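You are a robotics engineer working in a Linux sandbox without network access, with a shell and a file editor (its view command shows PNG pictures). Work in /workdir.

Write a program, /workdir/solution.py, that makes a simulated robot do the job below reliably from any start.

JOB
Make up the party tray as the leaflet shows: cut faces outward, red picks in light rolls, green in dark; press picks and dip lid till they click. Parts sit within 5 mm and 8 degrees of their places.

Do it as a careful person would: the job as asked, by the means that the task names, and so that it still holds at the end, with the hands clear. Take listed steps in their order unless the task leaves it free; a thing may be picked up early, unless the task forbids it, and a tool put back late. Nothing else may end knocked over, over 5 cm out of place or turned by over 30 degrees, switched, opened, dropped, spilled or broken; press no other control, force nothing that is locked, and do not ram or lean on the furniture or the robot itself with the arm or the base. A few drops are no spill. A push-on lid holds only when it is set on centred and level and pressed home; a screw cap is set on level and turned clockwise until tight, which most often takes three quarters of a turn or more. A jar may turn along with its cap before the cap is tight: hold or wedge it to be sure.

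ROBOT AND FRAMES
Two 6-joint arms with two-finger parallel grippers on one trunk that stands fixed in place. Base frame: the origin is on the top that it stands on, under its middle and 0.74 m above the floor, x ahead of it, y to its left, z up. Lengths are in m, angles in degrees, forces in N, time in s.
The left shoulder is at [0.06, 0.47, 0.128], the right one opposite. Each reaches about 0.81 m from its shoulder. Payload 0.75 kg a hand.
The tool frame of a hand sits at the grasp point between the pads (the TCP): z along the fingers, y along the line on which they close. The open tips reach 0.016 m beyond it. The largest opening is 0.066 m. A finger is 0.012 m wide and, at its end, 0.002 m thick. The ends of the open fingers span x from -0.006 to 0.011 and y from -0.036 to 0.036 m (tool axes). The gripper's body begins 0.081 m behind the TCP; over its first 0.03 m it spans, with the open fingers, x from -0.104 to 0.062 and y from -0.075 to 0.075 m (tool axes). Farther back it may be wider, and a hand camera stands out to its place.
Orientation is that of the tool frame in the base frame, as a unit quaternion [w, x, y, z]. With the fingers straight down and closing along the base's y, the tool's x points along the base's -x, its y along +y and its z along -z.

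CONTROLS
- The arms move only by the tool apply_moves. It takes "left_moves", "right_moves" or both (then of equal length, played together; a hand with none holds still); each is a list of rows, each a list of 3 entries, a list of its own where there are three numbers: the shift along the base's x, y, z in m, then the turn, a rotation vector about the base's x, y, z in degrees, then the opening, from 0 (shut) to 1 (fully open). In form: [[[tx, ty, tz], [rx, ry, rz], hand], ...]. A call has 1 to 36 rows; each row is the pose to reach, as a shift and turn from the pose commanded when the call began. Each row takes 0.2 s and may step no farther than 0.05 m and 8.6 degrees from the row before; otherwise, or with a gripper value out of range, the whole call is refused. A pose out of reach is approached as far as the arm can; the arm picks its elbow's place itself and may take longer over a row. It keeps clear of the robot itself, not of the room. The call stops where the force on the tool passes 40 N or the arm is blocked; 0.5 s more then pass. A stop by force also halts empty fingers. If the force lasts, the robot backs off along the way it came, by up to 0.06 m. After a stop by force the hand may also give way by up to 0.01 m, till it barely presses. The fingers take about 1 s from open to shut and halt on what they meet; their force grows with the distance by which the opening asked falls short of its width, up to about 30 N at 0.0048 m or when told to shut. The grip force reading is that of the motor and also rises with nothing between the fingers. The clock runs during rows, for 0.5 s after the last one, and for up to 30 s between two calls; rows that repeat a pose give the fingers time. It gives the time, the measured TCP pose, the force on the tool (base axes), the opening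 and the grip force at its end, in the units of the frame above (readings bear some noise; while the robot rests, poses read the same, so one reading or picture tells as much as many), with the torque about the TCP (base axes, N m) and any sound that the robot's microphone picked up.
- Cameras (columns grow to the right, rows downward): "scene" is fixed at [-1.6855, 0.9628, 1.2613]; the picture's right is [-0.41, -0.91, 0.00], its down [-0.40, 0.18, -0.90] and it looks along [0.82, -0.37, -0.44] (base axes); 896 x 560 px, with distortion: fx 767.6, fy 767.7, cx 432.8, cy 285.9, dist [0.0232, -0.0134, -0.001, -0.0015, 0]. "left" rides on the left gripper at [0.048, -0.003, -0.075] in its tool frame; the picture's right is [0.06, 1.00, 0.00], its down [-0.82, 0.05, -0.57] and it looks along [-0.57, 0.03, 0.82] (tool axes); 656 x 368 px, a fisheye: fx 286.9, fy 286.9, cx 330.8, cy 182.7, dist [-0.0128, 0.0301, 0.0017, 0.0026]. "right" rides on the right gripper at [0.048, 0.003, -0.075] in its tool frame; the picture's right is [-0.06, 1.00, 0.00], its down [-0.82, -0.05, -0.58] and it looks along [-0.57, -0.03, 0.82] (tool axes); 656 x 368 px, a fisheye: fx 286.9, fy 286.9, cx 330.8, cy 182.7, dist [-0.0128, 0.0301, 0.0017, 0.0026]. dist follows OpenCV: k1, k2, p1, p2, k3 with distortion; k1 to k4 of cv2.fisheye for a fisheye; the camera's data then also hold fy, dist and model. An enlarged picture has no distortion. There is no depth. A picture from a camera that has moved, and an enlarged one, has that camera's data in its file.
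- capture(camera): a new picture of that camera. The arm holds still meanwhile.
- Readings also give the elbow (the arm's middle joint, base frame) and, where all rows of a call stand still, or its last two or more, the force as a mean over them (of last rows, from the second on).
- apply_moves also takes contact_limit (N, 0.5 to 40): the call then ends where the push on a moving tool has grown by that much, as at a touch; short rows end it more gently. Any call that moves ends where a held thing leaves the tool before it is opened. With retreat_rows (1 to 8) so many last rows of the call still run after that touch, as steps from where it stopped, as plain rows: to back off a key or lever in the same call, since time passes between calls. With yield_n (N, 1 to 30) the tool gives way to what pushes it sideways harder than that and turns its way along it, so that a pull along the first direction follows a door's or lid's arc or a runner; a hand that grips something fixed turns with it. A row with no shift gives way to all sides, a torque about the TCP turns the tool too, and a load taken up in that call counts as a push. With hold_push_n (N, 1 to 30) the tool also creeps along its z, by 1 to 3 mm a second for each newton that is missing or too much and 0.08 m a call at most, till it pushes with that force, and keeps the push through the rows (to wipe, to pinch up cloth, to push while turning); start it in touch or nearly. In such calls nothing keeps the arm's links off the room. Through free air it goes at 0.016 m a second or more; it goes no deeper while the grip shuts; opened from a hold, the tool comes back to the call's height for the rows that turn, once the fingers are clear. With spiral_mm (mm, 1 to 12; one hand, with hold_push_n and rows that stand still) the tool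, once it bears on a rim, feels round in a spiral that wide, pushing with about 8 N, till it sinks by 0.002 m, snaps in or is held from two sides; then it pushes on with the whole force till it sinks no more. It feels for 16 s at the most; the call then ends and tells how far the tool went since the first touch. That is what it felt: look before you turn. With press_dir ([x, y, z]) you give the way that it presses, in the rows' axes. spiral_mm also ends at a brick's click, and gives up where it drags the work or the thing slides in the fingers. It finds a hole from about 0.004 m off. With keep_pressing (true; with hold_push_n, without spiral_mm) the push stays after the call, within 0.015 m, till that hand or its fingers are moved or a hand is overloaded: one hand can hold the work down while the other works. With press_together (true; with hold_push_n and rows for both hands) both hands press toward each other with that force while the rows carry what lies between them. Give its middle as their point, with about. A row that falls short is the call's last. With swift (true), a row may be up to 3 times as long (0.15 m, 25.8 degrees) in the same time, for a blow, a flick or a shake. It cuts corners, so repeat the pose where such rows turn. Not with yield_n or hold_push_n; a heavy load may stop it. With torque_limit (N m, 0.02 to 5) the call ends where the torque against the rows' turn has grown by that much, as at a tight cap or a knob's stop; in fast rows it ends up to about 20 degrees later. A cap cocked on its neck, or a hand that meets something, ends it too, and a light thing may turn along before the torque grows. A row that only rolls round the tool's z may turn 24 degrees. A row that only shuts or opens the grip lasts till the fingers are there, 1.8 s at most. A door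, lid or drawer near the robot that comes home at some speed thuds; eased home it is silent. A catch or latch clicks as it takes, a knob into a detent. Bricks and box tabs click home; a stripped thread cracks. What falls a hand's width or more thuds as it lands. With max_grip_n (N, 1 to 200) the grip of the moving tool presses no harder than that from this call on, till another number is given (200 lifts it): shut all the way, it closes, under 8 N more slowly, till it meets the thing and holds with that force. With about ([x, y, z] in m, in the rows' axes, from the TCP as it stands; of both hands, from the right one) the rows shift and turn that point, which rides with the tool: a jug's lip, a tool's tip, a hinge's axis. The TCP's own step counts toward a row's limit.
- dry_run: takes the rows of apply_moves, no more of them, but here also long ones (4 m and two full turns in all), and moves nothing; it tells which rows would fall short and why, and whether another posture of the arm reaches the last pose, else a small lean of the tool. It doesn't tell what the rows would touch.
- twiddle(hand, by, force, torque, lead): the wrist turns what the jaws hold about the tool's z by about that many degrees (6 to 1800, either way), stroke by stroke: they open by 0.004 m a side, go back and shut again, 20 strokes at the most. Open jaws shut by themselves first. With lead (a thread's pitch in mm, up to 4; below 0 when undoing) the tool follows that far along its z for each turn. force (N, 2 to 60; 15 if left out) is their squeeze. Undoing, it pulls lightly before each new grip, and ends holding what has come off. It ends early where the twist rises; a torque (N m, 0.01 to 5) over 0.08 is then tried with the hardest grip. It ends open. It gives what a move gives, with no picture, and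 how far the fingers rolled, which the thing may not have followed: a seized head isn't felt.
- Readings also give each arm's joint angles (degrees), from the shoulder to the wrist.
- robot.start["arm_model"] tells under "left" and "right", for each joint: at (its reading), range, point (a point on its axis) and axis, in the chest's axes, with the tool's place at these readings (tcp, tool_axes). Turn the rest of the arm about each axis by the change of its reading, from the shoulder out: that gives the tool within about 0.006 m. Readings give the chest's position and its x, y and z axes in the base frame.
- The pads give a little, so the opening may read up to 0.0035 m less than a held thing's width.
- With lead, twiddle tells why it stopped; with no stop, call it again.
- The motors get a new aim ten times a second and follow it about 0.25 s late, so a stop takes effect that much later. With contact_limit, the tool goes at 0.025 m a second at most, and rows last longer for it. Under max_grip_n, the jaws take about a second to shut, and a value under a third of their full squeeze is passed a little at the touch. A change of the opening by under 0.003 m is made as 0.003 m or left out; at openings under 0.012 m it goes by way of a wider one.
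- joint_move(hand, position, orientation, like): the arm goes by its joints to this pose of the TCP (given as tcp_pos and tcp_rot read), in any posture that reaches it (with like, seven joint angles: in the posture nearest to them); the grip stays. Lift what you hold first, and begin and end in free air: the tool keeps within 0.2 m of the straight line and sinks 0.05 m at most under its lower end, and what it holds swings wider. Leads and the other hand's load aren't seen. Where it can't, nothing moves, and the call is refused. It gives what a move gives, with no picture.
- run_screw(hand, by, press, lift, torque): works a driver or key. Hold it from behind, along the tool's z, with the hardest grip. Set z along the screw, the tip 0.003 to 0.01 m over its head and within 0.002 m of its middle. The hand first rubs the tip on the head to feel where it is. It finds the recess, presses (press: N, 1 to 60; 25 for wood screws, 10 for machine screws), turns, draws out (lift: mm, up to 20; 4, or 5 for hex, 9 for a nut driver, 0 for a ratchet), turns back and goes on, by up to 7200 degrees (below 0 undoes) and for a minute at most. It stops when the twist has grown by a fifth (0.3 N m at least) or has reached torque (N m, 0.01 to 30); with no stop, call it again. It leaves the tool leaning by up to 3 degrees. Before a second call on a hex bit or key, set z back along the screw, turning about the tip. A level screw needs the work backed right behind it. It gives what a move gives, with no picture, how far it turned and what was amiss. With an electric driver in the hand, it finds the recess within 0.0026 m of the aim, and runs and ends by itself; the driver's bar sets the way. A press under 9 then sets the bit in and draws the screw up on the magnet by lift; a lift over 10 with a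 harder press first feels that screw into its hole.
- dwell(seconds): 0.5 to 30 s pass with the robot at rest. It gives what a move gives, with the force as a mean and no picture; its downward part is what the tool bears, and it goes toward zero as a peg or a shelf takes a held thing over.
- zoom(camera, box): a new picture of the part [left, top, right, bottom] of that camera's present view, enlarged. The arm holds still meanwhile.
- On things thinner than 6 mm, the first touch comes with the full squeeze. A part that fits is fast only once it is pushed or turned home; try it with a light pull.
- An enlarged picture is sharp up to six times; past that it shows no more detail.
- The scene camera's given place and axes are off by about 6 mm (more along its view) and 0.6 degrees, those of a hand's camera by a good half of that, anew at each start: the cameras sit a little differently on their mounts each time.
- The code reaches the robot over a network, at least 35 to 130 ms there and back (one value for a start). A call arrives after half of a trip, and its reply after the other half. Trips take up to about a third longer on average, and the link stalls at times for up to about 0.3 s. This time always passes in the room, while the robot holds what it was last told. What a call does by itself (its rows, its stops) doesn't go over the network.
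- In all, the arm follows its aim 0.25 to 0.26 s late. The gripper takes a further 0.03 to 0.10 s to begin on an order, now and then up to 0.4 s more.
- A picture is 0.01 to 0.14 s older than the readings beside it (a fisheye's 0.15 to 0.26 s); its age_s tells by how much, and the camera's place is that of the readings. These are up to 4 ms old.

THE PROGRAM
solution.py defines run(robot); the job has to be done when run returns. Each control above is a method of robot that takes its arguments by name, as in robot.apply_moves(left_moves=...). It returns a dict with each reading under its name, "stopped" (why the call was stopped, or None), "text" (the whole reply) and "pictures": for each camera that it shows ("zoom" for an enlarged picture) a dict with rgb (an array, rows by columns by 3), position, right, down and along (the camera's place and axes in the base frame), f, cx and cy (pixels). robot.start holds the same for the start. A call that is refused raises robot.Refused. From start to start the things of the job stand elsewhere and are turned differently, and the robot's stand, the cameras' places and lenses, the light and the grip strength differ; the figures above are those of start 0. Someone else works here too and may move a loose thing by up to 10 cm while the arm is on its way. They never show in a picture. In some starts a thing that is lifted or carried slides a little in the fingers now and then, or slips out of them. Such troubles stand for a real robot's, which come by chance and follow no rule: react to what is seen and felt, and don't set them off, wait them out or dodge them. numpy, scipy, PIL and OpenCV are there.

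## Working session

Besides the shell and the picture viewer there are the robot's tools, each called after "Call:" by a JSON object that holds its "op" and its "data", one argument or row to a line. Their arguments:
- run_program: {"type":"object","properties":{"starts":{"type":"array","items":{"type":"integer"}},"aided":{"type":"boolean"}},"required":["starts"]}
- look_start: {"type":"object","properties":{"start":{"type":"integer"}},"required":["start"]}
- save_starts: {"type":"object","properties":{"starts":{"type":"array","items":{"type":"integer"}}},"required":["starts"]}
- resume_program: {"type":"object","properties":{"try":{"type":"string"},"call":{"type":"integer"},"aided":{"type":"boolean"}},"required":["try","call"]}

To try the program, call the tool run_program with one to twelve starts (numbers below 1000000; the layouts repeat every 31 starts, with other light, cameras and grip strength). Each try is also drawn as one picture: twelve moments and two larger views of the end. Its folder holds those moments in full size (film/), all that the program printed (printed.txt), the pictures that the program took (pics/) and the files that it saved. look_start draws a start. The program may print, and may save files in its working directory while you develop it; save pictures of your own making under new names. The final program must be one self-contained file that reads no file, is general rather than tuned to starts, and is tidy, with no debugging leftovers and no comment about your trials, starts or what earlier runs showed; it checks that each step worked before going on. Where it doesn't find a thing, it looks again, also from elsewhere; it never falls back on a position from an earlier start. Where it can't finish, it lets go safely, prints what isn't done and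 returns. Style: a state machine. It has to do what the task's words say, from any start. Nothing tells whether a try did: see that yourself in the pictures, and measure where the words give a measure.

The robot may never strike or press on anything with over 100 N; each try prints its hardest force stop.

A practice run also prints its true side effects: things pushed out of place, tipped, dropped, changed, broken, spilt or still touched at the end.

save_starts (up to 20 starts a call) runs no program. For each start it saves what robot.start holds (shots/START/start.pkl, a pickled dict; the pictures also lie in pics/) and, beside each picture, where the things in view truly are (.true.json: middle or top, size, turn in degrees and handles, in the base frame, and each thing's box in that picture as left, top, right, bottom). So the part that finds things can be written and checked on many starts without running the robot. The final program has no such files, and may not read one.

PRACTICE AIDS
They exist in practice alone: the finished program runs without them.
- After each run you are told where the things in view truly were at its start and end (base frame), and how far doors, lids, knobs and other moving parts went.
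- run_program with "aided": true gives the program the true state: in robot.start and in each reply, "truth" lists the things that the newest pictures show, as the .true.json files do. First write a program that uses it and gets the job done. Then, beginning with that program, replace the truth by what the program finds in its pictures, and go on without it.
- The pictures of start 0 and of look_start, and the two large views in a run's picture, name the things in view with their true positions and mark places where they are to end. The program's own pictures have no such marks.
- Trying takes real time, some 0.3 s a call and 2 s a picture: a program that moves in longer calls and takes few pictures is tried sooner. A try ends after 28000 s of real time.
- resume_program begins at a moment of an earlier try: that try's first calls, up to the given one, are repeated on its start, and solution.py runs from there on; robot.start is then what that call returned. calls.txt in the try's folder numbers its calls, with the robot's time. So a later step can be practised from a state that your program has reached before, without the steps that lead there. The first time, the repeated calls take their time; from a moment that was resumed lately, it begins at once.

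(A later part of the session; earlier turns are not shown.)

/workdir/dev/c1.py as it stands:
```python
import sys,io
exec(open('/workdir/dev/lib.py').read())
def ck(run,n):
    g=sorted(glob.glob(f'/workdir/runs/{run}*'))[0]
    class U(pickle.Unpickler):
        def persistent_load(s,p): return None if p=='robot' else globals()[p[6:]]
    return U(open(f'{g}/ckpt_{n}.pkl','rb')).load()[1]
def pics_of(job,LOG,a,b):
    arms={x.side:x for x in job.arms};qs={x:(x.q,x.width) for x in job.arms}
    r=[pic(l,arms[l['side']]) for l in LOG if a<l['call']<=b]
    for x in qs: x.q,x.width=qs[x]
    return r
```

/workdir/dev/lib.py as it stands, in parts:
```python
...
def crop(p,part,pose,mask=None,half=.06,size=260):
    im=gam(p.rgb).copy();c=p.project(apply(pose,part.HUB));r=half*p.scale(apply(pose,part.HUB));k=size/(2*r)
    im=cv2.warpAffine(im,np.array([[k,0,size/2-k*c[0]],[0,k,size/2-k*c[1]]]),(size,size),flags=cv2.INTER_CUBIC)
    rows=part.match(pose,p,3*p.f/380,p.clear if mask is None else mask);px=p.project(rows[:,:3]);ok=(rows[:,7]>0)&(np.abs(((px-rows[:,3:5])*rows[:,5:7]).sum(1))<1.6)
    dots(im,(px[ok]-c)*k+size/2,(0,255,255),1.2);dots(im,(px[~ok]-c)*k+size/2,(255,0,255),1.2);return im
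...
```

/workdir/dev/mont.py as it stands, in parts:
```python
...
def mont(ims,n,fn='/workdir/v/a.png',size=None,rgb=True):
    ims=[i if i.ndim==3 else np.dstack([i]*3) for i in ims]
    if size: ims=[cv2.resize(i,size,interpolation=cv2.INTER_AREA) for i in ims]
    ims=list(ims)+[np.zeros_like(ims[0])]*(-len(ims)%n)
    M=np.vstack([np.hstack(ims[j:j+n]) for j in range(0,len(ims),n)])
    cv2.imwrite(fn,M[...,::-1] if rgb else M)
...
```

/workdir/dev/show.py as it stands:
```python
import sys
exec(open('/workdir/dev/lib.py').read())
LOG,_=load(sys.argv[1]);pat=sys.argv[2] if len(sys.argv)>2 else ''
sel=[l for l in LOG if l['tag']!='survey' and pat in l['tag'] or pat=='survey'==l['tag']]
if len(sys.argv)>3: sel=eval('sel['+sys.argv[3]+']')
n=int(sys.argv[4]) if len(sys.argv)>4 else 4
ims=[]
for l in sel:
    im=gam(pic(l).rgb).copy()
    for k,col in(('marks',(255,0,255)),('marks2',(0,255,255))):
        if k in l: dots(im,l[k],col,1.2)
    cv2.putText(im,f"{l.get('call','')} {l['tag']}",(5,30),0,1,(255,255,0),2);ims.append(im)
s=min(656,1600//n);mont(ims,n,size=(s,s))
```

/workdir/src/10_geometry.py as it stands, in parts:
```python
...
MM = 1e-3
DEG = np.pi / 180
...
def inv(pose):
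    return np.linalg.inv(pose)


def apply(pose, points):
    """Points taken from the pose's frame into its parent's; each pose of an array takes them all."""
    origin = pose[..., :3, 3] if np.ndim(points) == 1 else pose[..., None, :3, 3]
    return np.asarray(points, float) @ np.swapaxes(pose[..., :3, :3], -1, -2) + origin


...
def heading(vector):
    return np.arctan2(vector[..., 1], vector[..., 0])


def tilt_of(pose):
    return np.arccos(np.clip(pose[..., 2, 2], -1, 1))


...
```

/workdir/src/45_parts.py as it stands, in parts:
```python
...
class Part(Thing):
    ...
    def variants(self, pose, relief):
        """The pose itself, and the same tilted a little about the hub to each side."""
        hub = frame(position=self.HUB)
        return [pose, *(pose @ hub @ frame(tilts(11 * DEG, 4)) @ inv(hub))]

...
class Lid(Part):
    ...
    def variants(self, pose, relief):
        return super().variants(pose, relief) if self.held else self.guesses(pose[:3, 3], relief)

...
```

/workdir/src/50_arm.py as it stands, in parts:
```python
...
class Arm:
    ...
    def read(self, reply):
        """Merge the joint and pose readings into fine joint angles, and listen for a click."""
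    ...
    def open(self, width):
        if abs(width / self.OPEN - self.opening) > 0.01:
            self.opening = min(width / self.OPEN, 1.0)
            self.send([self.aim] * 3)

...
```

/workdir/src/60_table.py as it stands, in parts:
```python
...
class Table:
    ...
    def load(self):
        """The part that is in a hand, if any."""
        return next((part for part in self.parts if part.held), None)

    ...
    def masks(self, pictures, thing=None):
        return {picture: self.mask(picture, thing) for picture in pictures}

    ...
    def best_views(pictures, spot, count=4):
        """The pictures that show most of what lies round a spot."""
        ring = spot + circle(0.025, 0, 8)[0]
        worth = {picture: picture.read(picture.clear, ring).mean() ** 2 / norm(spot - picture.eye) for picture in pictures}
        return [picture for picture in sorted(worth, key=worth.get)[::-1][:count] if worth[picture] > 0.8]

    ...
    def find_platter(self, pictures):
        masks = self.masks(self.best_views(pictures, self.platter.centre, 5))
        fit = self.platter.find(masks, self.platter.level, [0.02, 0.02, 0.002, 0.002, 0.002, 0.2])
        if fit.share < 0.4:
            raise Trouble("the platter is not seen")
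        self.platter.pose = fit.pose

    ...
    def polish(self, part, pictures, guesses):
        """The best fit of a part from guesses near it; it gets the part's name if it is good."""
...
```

Call:
{"op": "run_program", "data": {
  "starts": [3,4,8,1]
}}

```text
start 3: the program ran to its end; ended at 1094 s after 519 calls; force stops 0; side effects: none; picture: runs/022_start3/film.png
truly, at the start (base frame, m): party platter middle [0.373, 0.026, 0.008], turned -86.0 degrees; ham hoagie portion middle [0.253, 0.515, 0.035], turned -163.0 degrees; turkey hoagie portion middle [0.369, 0.432, 0.038], turned -113.0 degrees; ham hoagie portion middle [0.476, 0.487, 0.038], turned 43.0 degrees; turkey hoagie portion middle [0.517, 0.401, 0.034], turned 131.0 degrees; ham hoagie portion middle [0.143, 0.296, 0.028], turned 74.0 degrees; turkey hoagie portion middle [0.534, 0.313, 0.028], turned -56.0 degrees; honey mustard dip middle [0.211, -0.18, 0.03], turned 39.0 degrees; bead pick middle [0.463, -0.189, 0.046], turned -91.0 degrees; bead pick middle [0.462, -0.231, 0.046], turned -91.0 degrees; bead pick middle [0.461, -0.315, 0.046], turned -91.0 degrees; bead pick middle [0.462, -0.273, 0.046], turned -91.0 degrees; bead pick middle [0.461, -0.357, 0.046], turned -91.0 degrees; bead pick middle [0.461, -0.399, 0.046], turned -91.0 degrees; dip lid middle [0.248, -0.357, 0.015], turned 59.0 degrees; cutting board middle [0.346, -0.292, 0.016], turned -91.0 degrees
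truly, at the end (base frame, m): party platter middle [0.373, 0.026, 0.008], turned -86.0 degrees; ham hoagie portion middle [0.421, -0.049, 0.032], turned 34.0 degrees; turkey hoagie portion middle [0.333, -0.052, 0.032], turned 154.0 degrees; ham hoagie portion middle [0.286, 0.018, 0.032], turned -86.0 degrees; turkey hoagie portion middle [0.462, 0.035, 0.032], turned 93.0 degrees; ham hoagie portion middle [0.415, 0.104, 0.032], turned -26.0 degrees; turkey hoagie portion middle [0.326, 0.101, 0.032], turned -147.0 degrees; honey mustard dip middle [0.373, 0.027, 0.024], turned -46.0 degrees; bead pick middle [0.421, -0.049, 0.066], turned 164.0 degrees; bead pick middle [0.462, 0.035, 0.066], turned -177.0 degrees; bead pick middle [0.286, 0.018, 0.066], turned -47.0 degrees; bead pick middle [0.333, -0.052, 0.066], turned 113.0 degrees; bead pick middle [0.415, 0.104, 0.066], turned -175.0 degrees; bead pick middle [0.326, 0.101, 0.066], turned -41.0 degrees; dip lid middle [0.373, 0.027, 0.042], turned 23.0 degrees; cutting board middle [0.334, 0.362, 0.005], turned -89.0 degrees

start 4: the program ran to its end; ended at 907 s after 432 calls; force stops 0; side effects: none; picture: runs/022_start4/film.png
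truly, at the start (base frame, m): party platter middle [0.371, 0.015, 0.008], turned -86.0 degrees; ham hoagie portion middle [0.262, 0.492, 0.034], turned 109.0 degrees; turkey hoagie portion middle [0.25, 0.228, 0.038], turned 101.0 degrees; ham hoagie portion middle [0.401, 0.423, 0.038], turned 2.0 degrees; turkey hoagie portion middle [0.564, 0.337, 0.028], turned 101.0 degrees; ham hoagie portion middle [0.374, 0.243, 0.038], turned -12.0 degrees; turkey hoagie portion middle [0.156, 0.257, 0.033], turned -96.0 degrees; honey mustard dip middle [0.552, -0.331, 0.02], turned 54.0 degrees; bead pick middle [0.49, -0.219, 0.046], turned -92.0 degrees; bead pick middle [0.489, -0.261, 0.046], turned -92.0 degrees; bead pick middle [0.485, -0.345, 0.046], turned -92.0 degrees; bead pick middle [0.487, -0.303, 0.046], turned -92.0 degrees; bead pick middle [0.481, -0.429, 0.046], turned -92.0 degrees; dip lid middle [0.398, -0.376, 0.015], turned -81.0 degrees; cutting board middle [0.371, -0.318, 0.016], turned -92.0 degrees; cutting board middle [0.337, 0.332, 0.005], turned -88.0 degrees
truly, at the end (base frame, m): party platter middle [0.371, 0.015, 0.008], turned -86.0 degrees; ham hoagie portion middle [0.42, -0.06, 0.032], turned 33.0 degrees; turkey hoagie portion middle [0.323, 0.089, 0.032], turned -147.0 degrees; ham hoagie portion middle [0.285, 0.007, 0.032], turned -86.0 degrees; turkey hoagie portion middle [0.332, -0.063, 0.032], turned -27.0 degrees; ham hoagie portion middle [0.411, 0.093, 0.032], turned -26.0 degrees; turkey hoagie portion middle [0.46, 0.021, 0.032], turned 93.0 degrees; honey mustard dip middle [0.371, 0.015, 0.024], turned 127.0 degrees; bead pick middle [0.285, 0.007, 0.066], turned -21.0 degrees; bead pick middle [0.332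, -0.063, 0.066], turned 72.0 degrees; bead pick middle [0.42, -0.06, 0.066], turned 131.0 degrees; bead pick middle [0.46, 0.021, 0.066], turned 92.0 degrees; bead pick middle [0.411, 0.093, 0.066], turned 41.0 degrees; bead pick middle [0.323, 0.089, 0.066], turned 62.0 degrees; dip lid middle [0.371, 0.015, 0.042], turned 143.0 degrees; cutting board middle [0.337, 0.332, 0.005], turned -88.0 degrees

start 8: the program ran to its end; ended at 933 s after 459 calls; force stops 0; side effects: none; picture: runs/022_start8/film.png
truly, at the start (base frame, m): party platter middle [0.382, 0.003, 0.008], turned -94.0 degrees; ham hoagie portion middle [0.264, 0.287, 0.038], turned -101.0 degrees; turkey hoagie portion middle [0.494, 0.489, 0.033], turned 96.0 degrees; ham hoagie portion middle [0.396, 0.418, 0.038], turned 22.0 degrees; turkey hoagie portion middle [0.579, 0.269, 0.028], turned 148.0 degrees; ham hoagie portion middle [0.161, 0.306, 0.034], turned 20.0 degrees; turkey hoagie portion middle [0.366, 0.209, 0.038], turned 105.0 degrees; honey mustard dip middle [0.311, -0.497, 0.023], turned 14.0 degrees; bead pick middle [0.471, -0.208, 0.046], turned -90.0 degrees; bead pick middle [0.471, -0.25, 0.046], turned -90.0 degrees; bead pick middle [0.472, -0.334, 0.046], turned -90.0 degrees; bead pick middle [0.472, -0.292, 0.046], turned -90.0 degrees; bead pick middle [0.472, -0.376, 0.046], turned -90.0 degrees; bead pick middle [0.472, -0.418, 0.046], turned -90.0 degrees; dip lid middle [0.403, -0.527, 0.005], turned -166.0 degrees; cutting board middle [0.356, -0.312, 0.016], turned -90.0 degrees
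truly, at the end (base frame, m): party platter middle [0.382, 0.003, 0.008], turned -94.0 degrees; ham hoagie portion middle [0.294, 0.005, 0.032], turned 86.0 degrees; turkey hoagie portion middle [0.332, -0.071, 0.032], turned -34.0 degrees; ham hoagie portion middle [0.434, 0.076, 0.032], turned -34.0 degrees; turkey hoagie portion middle [0.471, -0.003, 0.032], turned 86.0 degrees; ham hoagie portion middle [0.423, -0.073, 0.032], turned 26.0 degrees; turkey hoagie portion middle [0.343, 0.08, 0.032], turned -153.0 degrees; honey mustard dip middle [0.383, 0.004, 0.024], turned -95.0 degrees; bead pick middle [0.434, 0.076, 0.066], turned 16.0 degrees; bead pick middle [0.471, -0.003, 0.066], turned 157.0 degrees; bead pick middle [0.423, -0.073, 0.066], turned 146.0 degrees; bead pick middle [0.343, 0.08, 0.066], turned 15.0 degrees; bead pick middle [0.294, 0.005, 0.066], turned -131.0 degrees; bead pick middle [0.332, -0.071, 0.066], turned -33.0 degrees; dip lid middle [0.383, 0.004, 0.042], turned 160.0 degrees; cutting board middle [0.341, 0.329, 0.005], turned -90.0 degrees

start 1: the program ran to its end; ended at 1452 s after 637 calls; force stops 0; side effects: none; picture: runs/022_start1/film.png
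truly, at the start (base frame, m): party platter middle [0.39, -0.01, 0.008], turned -90.0 degrees; ham hoagie portion middle [0.445, 0.201, 0.038], turned -34.0 degrees; turkey hoagie portion middle [0.162, 0.182, 0.028], turned 54.0 degrees; ham hoagie portion middle [0.292, 0.49, 0.034], turned -59.0 degrees; turkey hoagie portion middle [0.273, 0.224, 0.038], turned -49.0 degrees; ham hoagie portion middle [0.423, 0.369, 0.038], turned -170.0 degrees; turkey hoagie portion middle [0.172, 0.262, 0.033], turned 32.0 degrees; honey mustard dip middle [0.58, -0.435, 0.02], turned 101.0 degrees; bead pick middle [0.477, -0.216, 0.046], turned -89.0 degrees; bead pick middle [0.478, -0.258, 0.046], turned -89.0 degrees; bead pick middle [0.479, -0.342, 0.046], turned -89.0 degrees; bead pick middle [0.478, -0.3, 0.046], turned -89.0 degrees; bead pick middle [0.48, -0.384, 0.046], turned -89.0 degrees; bead pick middle [0.48, -0.426, 0.046], turned -89.0 degrees; dip lid middle [0.292, -0.465, 0.015], turned 36.0 degrees; cutting board middle [0.365, 0.319, 0.005], turned -93.0 degrees
truly, at the end (base frame, m): party platter middle [0.39, -0.01, 0.008], turned -90.0 degrees; ham hoagie portion middle [0.435, 0.065, 0.032], turned -30.0 degrees; turkey hoagie portion middle [0.479, -0.01, 0.032], turned -89.0 degrees; ham hoagie portion middle [0.433, -0.085, 0.032], turned -150.0 degrees; turkey hoagie portion middle [0.348, 0.065, 0.032], turned 30.0 degrees; ham hoagie portion middle [0.303, -0.013, 0.032], turned 90.0 degrees; turkey hoagie portion middle [0.347, -0.089, 0.032], turned 150.0 degrees; honey mustard dip middle [0.391, -0.009, 0.024], turned 51.0 degrees; bead pick middle [0.433, -0.085, 0.066], turned 172.0 degrees; bead pick middle [0.479, -0.01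, 0.066], turned 91.0 degrees; bead pick middle [0.303, -0.013, 0.066], turned -12.0 degrees; bead pick middle [0.347, -0.089, 0.066], turned 174.0 degrees; bead pick middle [0.435, 0.065, 0.066], turned 57.0 degrees; bead pick middle [0.348, 0.065, 0.066], turned 107.0 degrees; dip lid middle [0.391, -0.009, 0.042], turned 88.0 degrees; cutting board middle [0.365, 0.319, 0.005], turned -93.0 degrees
```

```bash
cd /workdir; for s in 3 4 8 1; do echo "--- $s"; grep -E 'SETBACK|=====|END|lost|>>|missing' runs/022_start$s/out.txt | grep -v 'heard: snap' | cut -c1-220; grep -c 'heard: snap' runs/022_start$s/out.txt; cat runs/022_start$s/printed.txt; done
```

```text
--- 3
   platter [364.9, 27.7, -0.1, -0.1, -0.0, 3.7] missing []
===== #36 dip cup right at [0.203, -0.177, 0.031] tilt 3 grip 0 lean 5 cost 0.0 place 0
===== #60 dip lid right at [0.239, -0.355, 0.015] tilt 0 grip 0 lean 5 cost 0.7 place 1
===== #104 light roll left at [0.465, 0.489, 0.037] tilt 1 grip 0 lean 0 cost 0.0 place 2
===== #125 light roll left at [0.134, 0.297, 0.027] tilt 2 grip 0 lean 0 cost 0.0 place 4
===== #149 light roll left at [0.242, 0.517, 0.035] tilt 15 grip 2 lean -15 cost 1.7 place 3
===== #182 dark roll left at [0.525, 0.315, 0.026] tilt 0 grip 0 lean 0 cost 0.0 place 6
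===== #206 dark roll left at [0.358, 0.434, 0.038] tilt 1 grip 0 lean 5 cost 0.0 place 7
===== #228 dark roll left at [0.508, 0.402, 0.032] tilt 11 grip 0 lean 10 cost 0.1 place 5
   platter [364.4, 27.5, -0.3, -0.1, -0.1, 3.6] missing []
===== #270 red pick right at [0.452, -0.312, 0.079] tilt 0 grip 0 lean 0 cost 0.0 place 8
===== #298 red pick right at [0.454, -0.188, 0.073] tilt 0 grip 0 lean 5 cost 0.0 place 9
===== #327 red pick right at [0.452, -0.354, 0.078] tilt 0 grip 0 lean -35 cost 1.5 place 10
===== #354 green pick right at [0.453, -0.27, 0.08] tilt 0 grip 0 lean 0 cost 0.0 place 13
===== #386 green pick right at [0.458, -0.391, 0.063] tilt 0 grip 0 lean -25 cost 0.8 place 12
===== #437 green pick right at [0.454, -0.23, 0.073] tilt 0 grip 0 lean -30 cost 1.0 place 11
!!!!! SETBACK #475 a dark roll is not in its place
   platter [364.9, 27.7, -0.1, -0.0, -0.2, 3.7] missing []
   platter [364.4, 27.8, -0.2, -0.1, -0.2, 3.7] missing []
END 519 1093.5 1661 {'calibrate': 4.9, 'survey': 53.8, 'choose': 5.3, 'approach': 7.3, 'grasp': 0.0, 'carry': 8.6, 'line_up': 5.2, 'set_down': 0.1, 'check': 4.5, 'press': 1.3, 'inspect': 7.3, 'recover': 0.0}
7
--- 4
   platter [372.7, 11.7, -0.0, 0.1, 0.1, 3.6] missing []
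===== #36 dip cup right at [0.549, -0.336, 0.019] tilt 1 grip 0 lean -5 cost 0.0 place 0
===== #59 dip lid right at [0.396, -0.381, 0.015] tilt 0 grip 0 lean 5 cost 0.7 place 1
===== #103 light roll left at [0.406, 0.418, 0.038] tilt 1 grip 0 lean 0 cost 0.0 place 2
===== #129 light roll left at [0.375, 0.239, 0.038] tilt 1 grip 0 lean 0 cost 0.0 place 4
===== #151 light roll left at [0.267, 0.488, 0.034] tilt 15 grip 2 lean -20 cost 2.6 place 3
===== #174 dark roll left at [0.252, 0.225, 0.038] tilt 0 grip 0 lean 0 cost 0.0 place 6
===== #200 dark roll left at [0.568, 0.332, 0.032] tilt 1 grip 0 lean 10 cost 0.1 place 7
===== #224 dark roll left at [0.158, 0.254, 0.034] tilt 15 grip 0 lean 10 cost 0.3 place 5
   platter [373.1, 11.4, 0.6, -0.1, -0.2, 3.4] missing []
===== #261 red pick right at [0.493, -0.224, 0.07] tilt 0 grip 0 lean 0 cost 0.0 place 8
===== #285 red pick right at [0.485, -0.348, 0.074] tilt 0 grip 0 lean 5 cost 0.0 place 9
===== #309 red pick right at [0.484, -0.39, 0.065] tilt 0 grip 0 lean -30 cost 1.2 place 10
===== #338 green pick right at [0.488, -0.265, 0.067] tilt 0 grip 0 lean 0 cost 0.0 place 13
===== #365 green pick right at [0.48, -0.433, 0.07] tilt 0 grip 0 lean -20 cost 0.5 place 12
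===== #394 green pick right at [0.487, -0.306, 0.065] tilt 0 grip 0 lean -30 cost 1.0 place 11
   platter [372.1, 11.6, -0.9, 0.1, -0.0, 3.5] missing []
END 432 907.4 1412 {'calibrate': 5.4, 'survey': 44.8, 'choose': 5.1, 'approach': 7.0, 'grasp': 0.0, 'carry': 8.3, 'line_up': 3.9, 'set_down': 0.0, 'check': 3.6, 'press': 0.6, 'inspect': 4.6}
7
--- 8
   platter [386.8, 0.5, 0.0, -0.0, -0.1, -3.7] missing []
===== #36 dip cup right at [0.315, -0.499, 0.023] tilt 79 grip 0 lean 40 cost 1.9 place 0
===== #60 dip lid right at [0.407, -0.527, 0.004] tilt 0 grip 0 lean 5 cost 0.7 place 1
===== #96 light roll left at [0.269, 0.285, 0.037] tilt 0 grip 0 lean 0 cost 0.0 place 2
===== #119 light roll left at [0.4, 0.417, 0.038] tilt 1 grip 0 lean 0 cost 0.0 place 4
===== #142 light roll left at [0.166, 0.304, 0.033] tilt 15 grip 0 lean 5 cost 2.6 place [0.15, 0.0, 0.0]
===== #165 light roll right at [0.151, -0.001, 0.029] tilt 1 grip 0 lean 0 cost 0.0 place 3
===== #194 dark roll left at [0.371, 0.207, 0.037] tilt 1 grip 0 lean 0 cost 0.0 place 6
===== #221 dark roll left at [0.498, 0.487, 0.033] tilt 20 grip 0 lean 15 cost 0.2 place 7
===== #246 dark roll left at [0.584, 0.267, 0.028] tilt 2 grip 0 lean -25 cost 0.9 place 5
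   platter [386.8, 0.6, -0.1, -0.0, -0.1, -3.8] missing []
===== #282 red pick right at [0.475, -0.335, 0.076] tilt 0 grip 0 lean 0 cost 0.0 place 9
===== #315 red pick right at [0.475, -0.377, 0.076] tilt 0 grip 0 lean 0 cost 0.0 place 8
===== #342 red pick right at [0.475, -0.21, 0.076] tilt 0 grip 0 lean -30 cost 1.1 place 10
===== #370 green pick right at [0.478, -0.418, 0.07] tilt 0 grip 0 lean 0 cost 0.0 place 13
===== #400 green pick right at [0.475, -0.294, 0.077] tilt 0 grip 0 lean -20 cost 0.5 place 12
===== #425 green pick right at [0.475, -0.252, 0.075] tilt 0 grip 0 lean -20 cost 0.5 place 11
   platter [386.8, 0.8, 0.3, 0.2, -0.1, -3.6] missing []
END 459 932.7 1451 {'calibrate': 4.7, 'survey': 41.1, 'choose': 6.4, 'approach': 7.7, 'grasp': 0.0, 'carry': 8.6, 'line_up': 4.6, 'set_down': 0.0, 'check': 3.7, 'press': 0.3, 'inspect': 4.8}
7
--- 1
   platter [387.8, -13.7, 0.1, 0.1, -0.0, 0.0] missing []
===== #36 dip cup right at [0.574, -0.439, 0.018] tilt 3 grip 0 lean 0 cost 0.0 place 0
!!!!! SETBACK #40 the dip cup is not seen where it should be
   platter [387.7, -14.1, -0.3, 0.1, -0.0, 0.0] missing []
===== #75 dip cup right at [0.576, -0.439, 0.015] tilt 3 grip 0 lean 0 cost 0.0 place 0
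===== #101 dip lid right at [0.287, -0.469, 0.013] tilt 20 grip 0 lean 10 cost 0.8 place 1
===== #140 light roll left at [0.423, 0.366, 0.038] tilt 1 grip 0 lean 0 cost 0.0 place 2
===== #167 light roll left at [0.443, 0.198, 0.038] tilt 1 grip 0 lean 0 cost 0.0 place 4
===== #190 light roll left at [0.29, 0.488, 0.033] tilt 23 grip 0 lean 10 cost 2.7 place [0.15, 0.0, 0.0]
!!!!! SETBACK #195 the light roll is not seen where it should be
   platter [387.7, -14.1, 0.4, -0.1, -0.1, -0.1] missing []
===== #229 light roll left at [0.338, 0.515, 0.028] tilt 2 grip 0 lean 0 cost 2.5 place [0.15, 0.0, 0.0]
===== #251 light roll right at [0.149, 0.0, 0.027] tilt 0 grip 0 lean 0 cost 0.0 place 3
===== #278 dark roll left at [0.271, 0.221, 0.038] tilt 1 grip 0 lean 0 cost 0.0 place 6
===== #306 dark roll left at [0.17, 0.259, 0.031] tilt 20 grip 0 lean -20 cost 0.3 place 7
===== #335 dark roll left at [0.16, 0.178, 0.027] tilt 1 grip 0 lean -25 cost 0.8 place 5
   platter [388.0, -13.6, -0.5, 0.0, -0.2, 0.1] missing []
===== #373 red pick right at [0.475, -0.347, 0.069] tilt 0 grip 0 lean 0 cost 0.0 place 8
===== #401 red pick right at [0.476, -0.221, 0.071] tilt 1 grip 0 lean 0 cost 0.0 place 9
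===== #428 red pick right at [0.476, -0.388, 0.073] tilt 1 grip 0 lean -30 cost 1.1 place 10
===== #454 green pick right at [0.474, -0.305, 0.07] tilt 0 grip 0 lean 0 cost 0.0 place 13
===== #481 green pick right at [0.477, -0.43, 0.067] tilt 0 grip 0 lean -15 cost 0.3 place 12
===== #511 green pick right at [0.476, -0.264, 0.07] tilt 0 grip 0 lean -25 cost 0.7 place 11
   lost light roll [0.433, 0.061, 0.033]
!!!!! SETBACK #550 a light roll is not in its place
   platter [387.7, -13.8, -0.3, 0.2, 0.1, -0.0] missing []
!!!!! SETBACK #593 a dark roll is not in its place
   platter [387.7, -13.6, -0.0, 0.1, 0.1, -0.1] missing []
   platter [387.6, -13.9, -0.8, 0.0, -0.0, 0.0] missing []
END 637 1451.7 2061 {'calibrate': 5.2, 'survey': 125.7, 'choose': 7.5, 'approach': 8.7, 'recover': 0.0, 'grasp': 0.0, 'carry': 9.0, 'line_up': 4.3, 'set_down': 0.0, 'check': 3.5, 'press': 0.4, 'inspect': 8.6}
7
```

View /workdir/runs/022_start8/film.png

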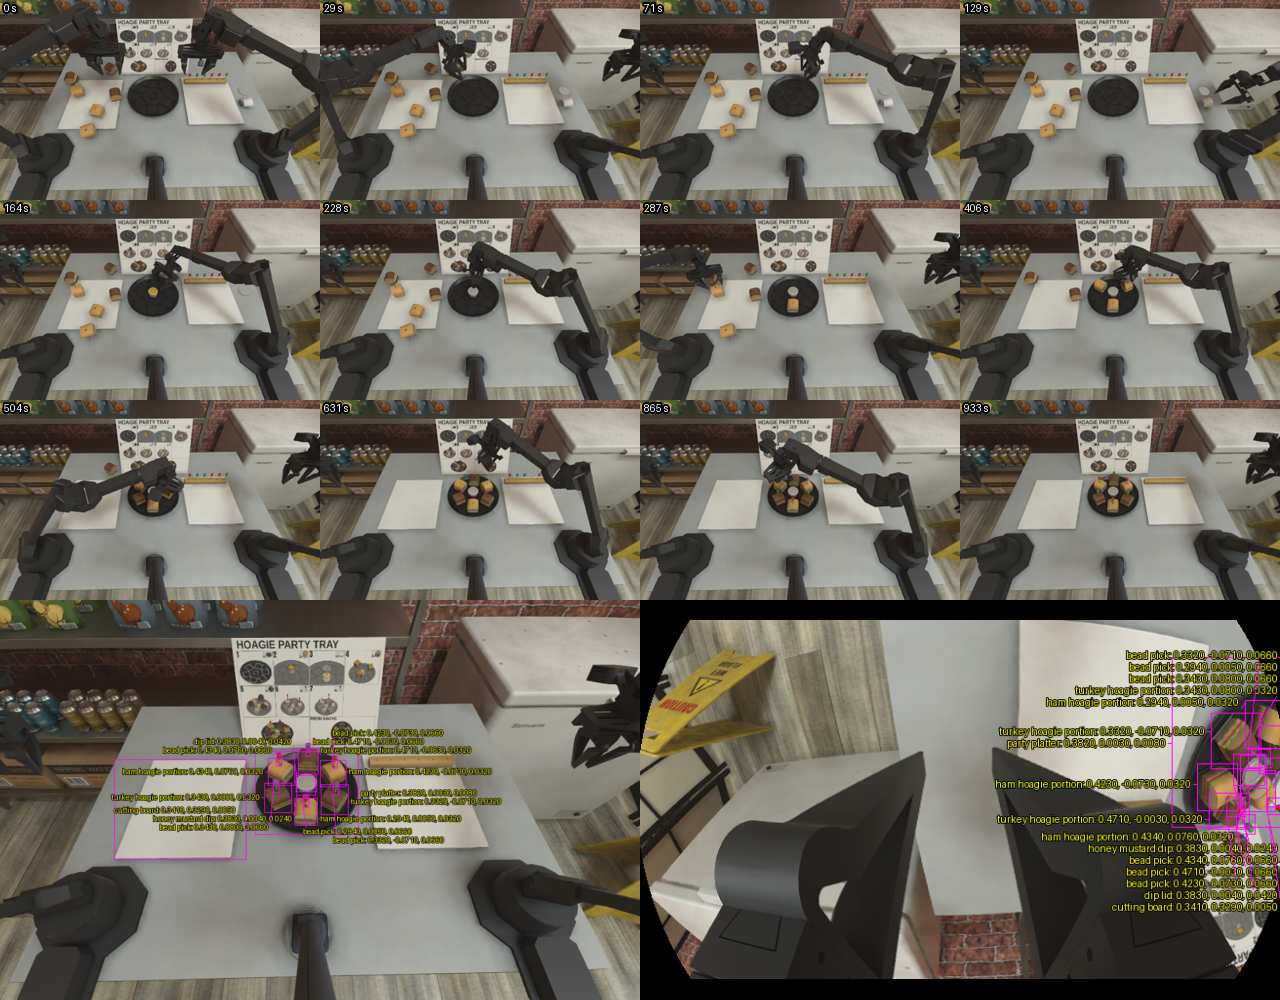

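```bash
cd /workdir; cat > dev/g6.py <<'E'
exec(open('/workdir/dev/c1.py').read())
run,n=sys.argv[1],int(sys.argv[2])
LOG,_=load(run);job=ck(run,n);T=job.table
pics=pics_of(job,LOG,n,n+int(sys.argv[3]));print(len(pics))
def off(place,part):
    seen=inv(place.pose)@part.pose
    return np.r_[(apply(seen,part.HUB)-part.HUB)/MM,tilt_of(seen)/DEG,((heading(seen[:3,0])/DEG+90)%180-90)].round(1)
T.find_platter(pics);ims=[]
for pl in T.places[2:8]:
    part=pl.part;b=off(pl,part);pose=part.pose
    f=T.polish(part,pics,part.variants(part.pose,None));part.pose=f.pose;a=off(pl,part)
    f0=T.polish(part,pics,[pose]);part.pose=f0.pose
    print(pl.name,b,'->',a,round(f.share,2),f.count,f.name,'| plain',off(pl,part),round(f0.share,2))
    part.pose=f.pose;views=T.best_views(pics,part.centre);m=T.masks(views,part)
    ims+=[crop(p,part,f.pose,m[p],size=220) for p in views];part.pose=pose
mont(ims,8)
E
ls runs/022_start1/ckpt* runs/022_start3/ckpt* | tr '\n' ' '; python3 dev/g6.py 022_start3 465 12;python3 dev/g6.py 022_start1 540 12
```

```text
runs/022_start1/ckpt_101.pkl runs/022_start1/ckpt_125.pkl runs/022_start1/ckpt_140.pkl runs/022_start1/ckpt_167.pkl runs/022_start1/ckpt_190.pkl runs/022_start1/ckpt_195.pkl runs/022_start1/ckpt_229.pkl runs/022_start1/ckpt_251.pkl runs/022_start1/ckpt_278.pkl runs/022_start1/ckpt_306.pkl runs/022_start1/ckpt_335.pkl runs/022_start1/ckpt_36.pkl runs/022_start1/ckpt_362.pkl runs/022_start1/ckpt_373.pkl runs/022_start1/ckpt_40.pkl runs/022_start1/ckpt_401.pkl runs/022_start1/ckpt_428.pkl runs/022_start1/ckpt_454.pkl runs/022_start1/ckpt_481.pkl runs/022_start1/ckpt_511.pkl runs/022_start1/ckpt_540.pkl runs/022_start1/ckpt_550.pkl runs/022_start1/ckpt_583.pkl runs/022_start1/ckpt_593.pkl runs/022_start1/ckpt_626.pkl runs/022_start1/ckpt_636.pkl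 runs/022_start1/ckpt_75.pkl runs/022_start3/ckpt_104.pkl runs/022_start3/ckpt_125.pkl runs/022_start3/ckpt_149.pkl runs/022_start3/ckpt_182.pkl runs/022_start3/ckpt_206.pkl runs/022_start3/ckpt_228.pkl runs/022_start3/ckpt_259.pkl runs/022_start3/ckpt_270.pkl runs/022_start3/ckpt_298.pkl runs/022_start3/ckpt_327.pkl runs/022_start3/ckpt_354.pkl runs/022_start3/ckpt_36.pkl runs/022_start3/ckpt_386.pkl runs/022_start3/ckpt_419.pkl runs/022_start3/ckpt_437.pkl runs/022_start3/ckpt_465.pkl runs/022_start3/ckpt_475.pkl runs/022_start3/ckpt_508.pkl runs/022_start3/ckpt_518.pkl runs/022_start3/ckpt_60.pkl runs/022_start3/ckpt_84.pkl 6
light roll [3.  0.  0.9 0.8 0. ] -> [ 3.6 -0.3  2.4  2.5  0.8] 0.85 276 light roll | plain [ 3.6 -0.4  2.3  1.5  0.2] 0.83
light roll [-1.5 -0.8  0.6  0.7  0.7] -> [-2.4 -0.9  1.2  1.2  1.4] 0.85 264 light roll | plain [-2.5 -0.9  1.4  0.9  1.4] 0.84
light roll [-1.4  0.5  1.   1.1  0.8] -> [-2.7 -1.5  0.4  1.9  0.9] 0.92 169 light roll | plain [-2.6 -1.6  0.1  3.8  1.3] 0.9
dark roll [ 2.4 -0.8 -0.2  2.3  0. ] -> [ 4.5 -2.7 -1.3  0.5 -0.4] 0.9 220 dark roll | plain [ 4.4 -2.8 -1.5  2.  -0.7] 0.86
dark roll [-2.2  0.1  1.3  0.5 -1.3] -> [-3.6 -1.1 -0.5  2.4 -1. ] 0.78 231 dark roll | plain [-4.1 -1.5 -0.8  0.5 -0.7] 0.74
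dark roll [-2.  -0.4  0.4  1.4  0.2] -> [-2.2 -0.8  2.6  0.8  0.2] 0.76 259 dark roll | plain [-2.1 -0.8  2.5  0.7  0.3] 0.76
6
light roll [2.5 0.8 1.6 1.3 0.6] -> [2.9 0.2 1.4 1.3 0.5] 0.86 307 light roll | plain [2.9 0.1 1.5 1.  0.7] 0.85
light roll [-0.4  1.   1.3  1.7 -0.1] -> [-1.5  1.4  1.4  1.9 -0.5] 0.88 234 light roll | plain [-1.5  1.3  1.5  1.6 -0.4] 0.87
light roll [-1.6  1.1  1.6  1.1  0.2] -> [-1.4  0.7  1.6  1.8  0.8] 0.93 56 None | plain [-1.4  0.7  1.6  1.8  0.8] 0.93
dark roll [-0.6 -1.2  1.   1.6  1.3] -> [ 0.5 -1.2  0.7  1.7  0.2] 0.89 212 dark roll | plain [ 0.5 -1.2  0.7  1.5  0.2] 0.88
dark roll [-1.7  1.9  1.5  2.9 -0.6] -> [-2.4  1.1  0.2  2.  -1.2] 0.84 210 dark roll | plain [-2.1  1.1  0.2  1.7 -1.1] 0.83
dark roll [ 2.3 -1.8  0.4  1.   0.1] -> [ 1.4 -2.3  1.6  1.6  0.2] 0.89 327 dark roll | plain [ 1.4 -2.3  1.6  1.6  0.2] 0.89
```

```bash
cd /workdir && sed -n 3,10p runs/022_start1/out.txt; awk '/===== #75/,/===== #101/' runs/022_start1/out.txt | head -8;  python3 dev/show.py 022_start1 approach 0:3 3
```

```text
   platter [387.8, -13.7, 0.1, 0.1, -0.0, 0.0] missing []
===== #36 dip cup right at [0.574, -0.439, 0.018] tilt 3 grip 0 lean 0 cost 0.0 place 0
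APPROACH #36 t91
   fit dip cup 0.99/99 [1.6, 1.1, 0.3, 0.3, -0.8, -0.0] 
   fit dip cup 0.43/43 [0.8, 0.4, -0.1, 0.2, -0.4, -0.0] FAILED
!!!!! SETBACK #40 the dip cup is not seen where it should be
RECOVER #40 t132
SURVEY #40 t132
===== #75 dip cup right at [0.576, -0.439, 0.015] tilt 3 grip 0 lean 0 cost 0.0 place 0
APPROACH #75 t218
   fit dip cup 0.96/96 [-0.7, 0.2, 2.9, 0.4, -0.1, -0.0] 
   fit dip cup 0.50/50 [0.9, 0.5, -0.1, 0.3, -0.6, -0.0] 
   trim 2 [1.5, -0.3, 1.9, 0.1, -0.5, 0.1]
   fit dip cup 0.95/190 [-0.1, 0.1, -2.4, 0.8, -1.3, -0.0] 
   fit dip cup 0.57/114 [1.0, -0.2, -0.2, -0.3, -0.8, -0.0] 
GRASP #84 t255
```

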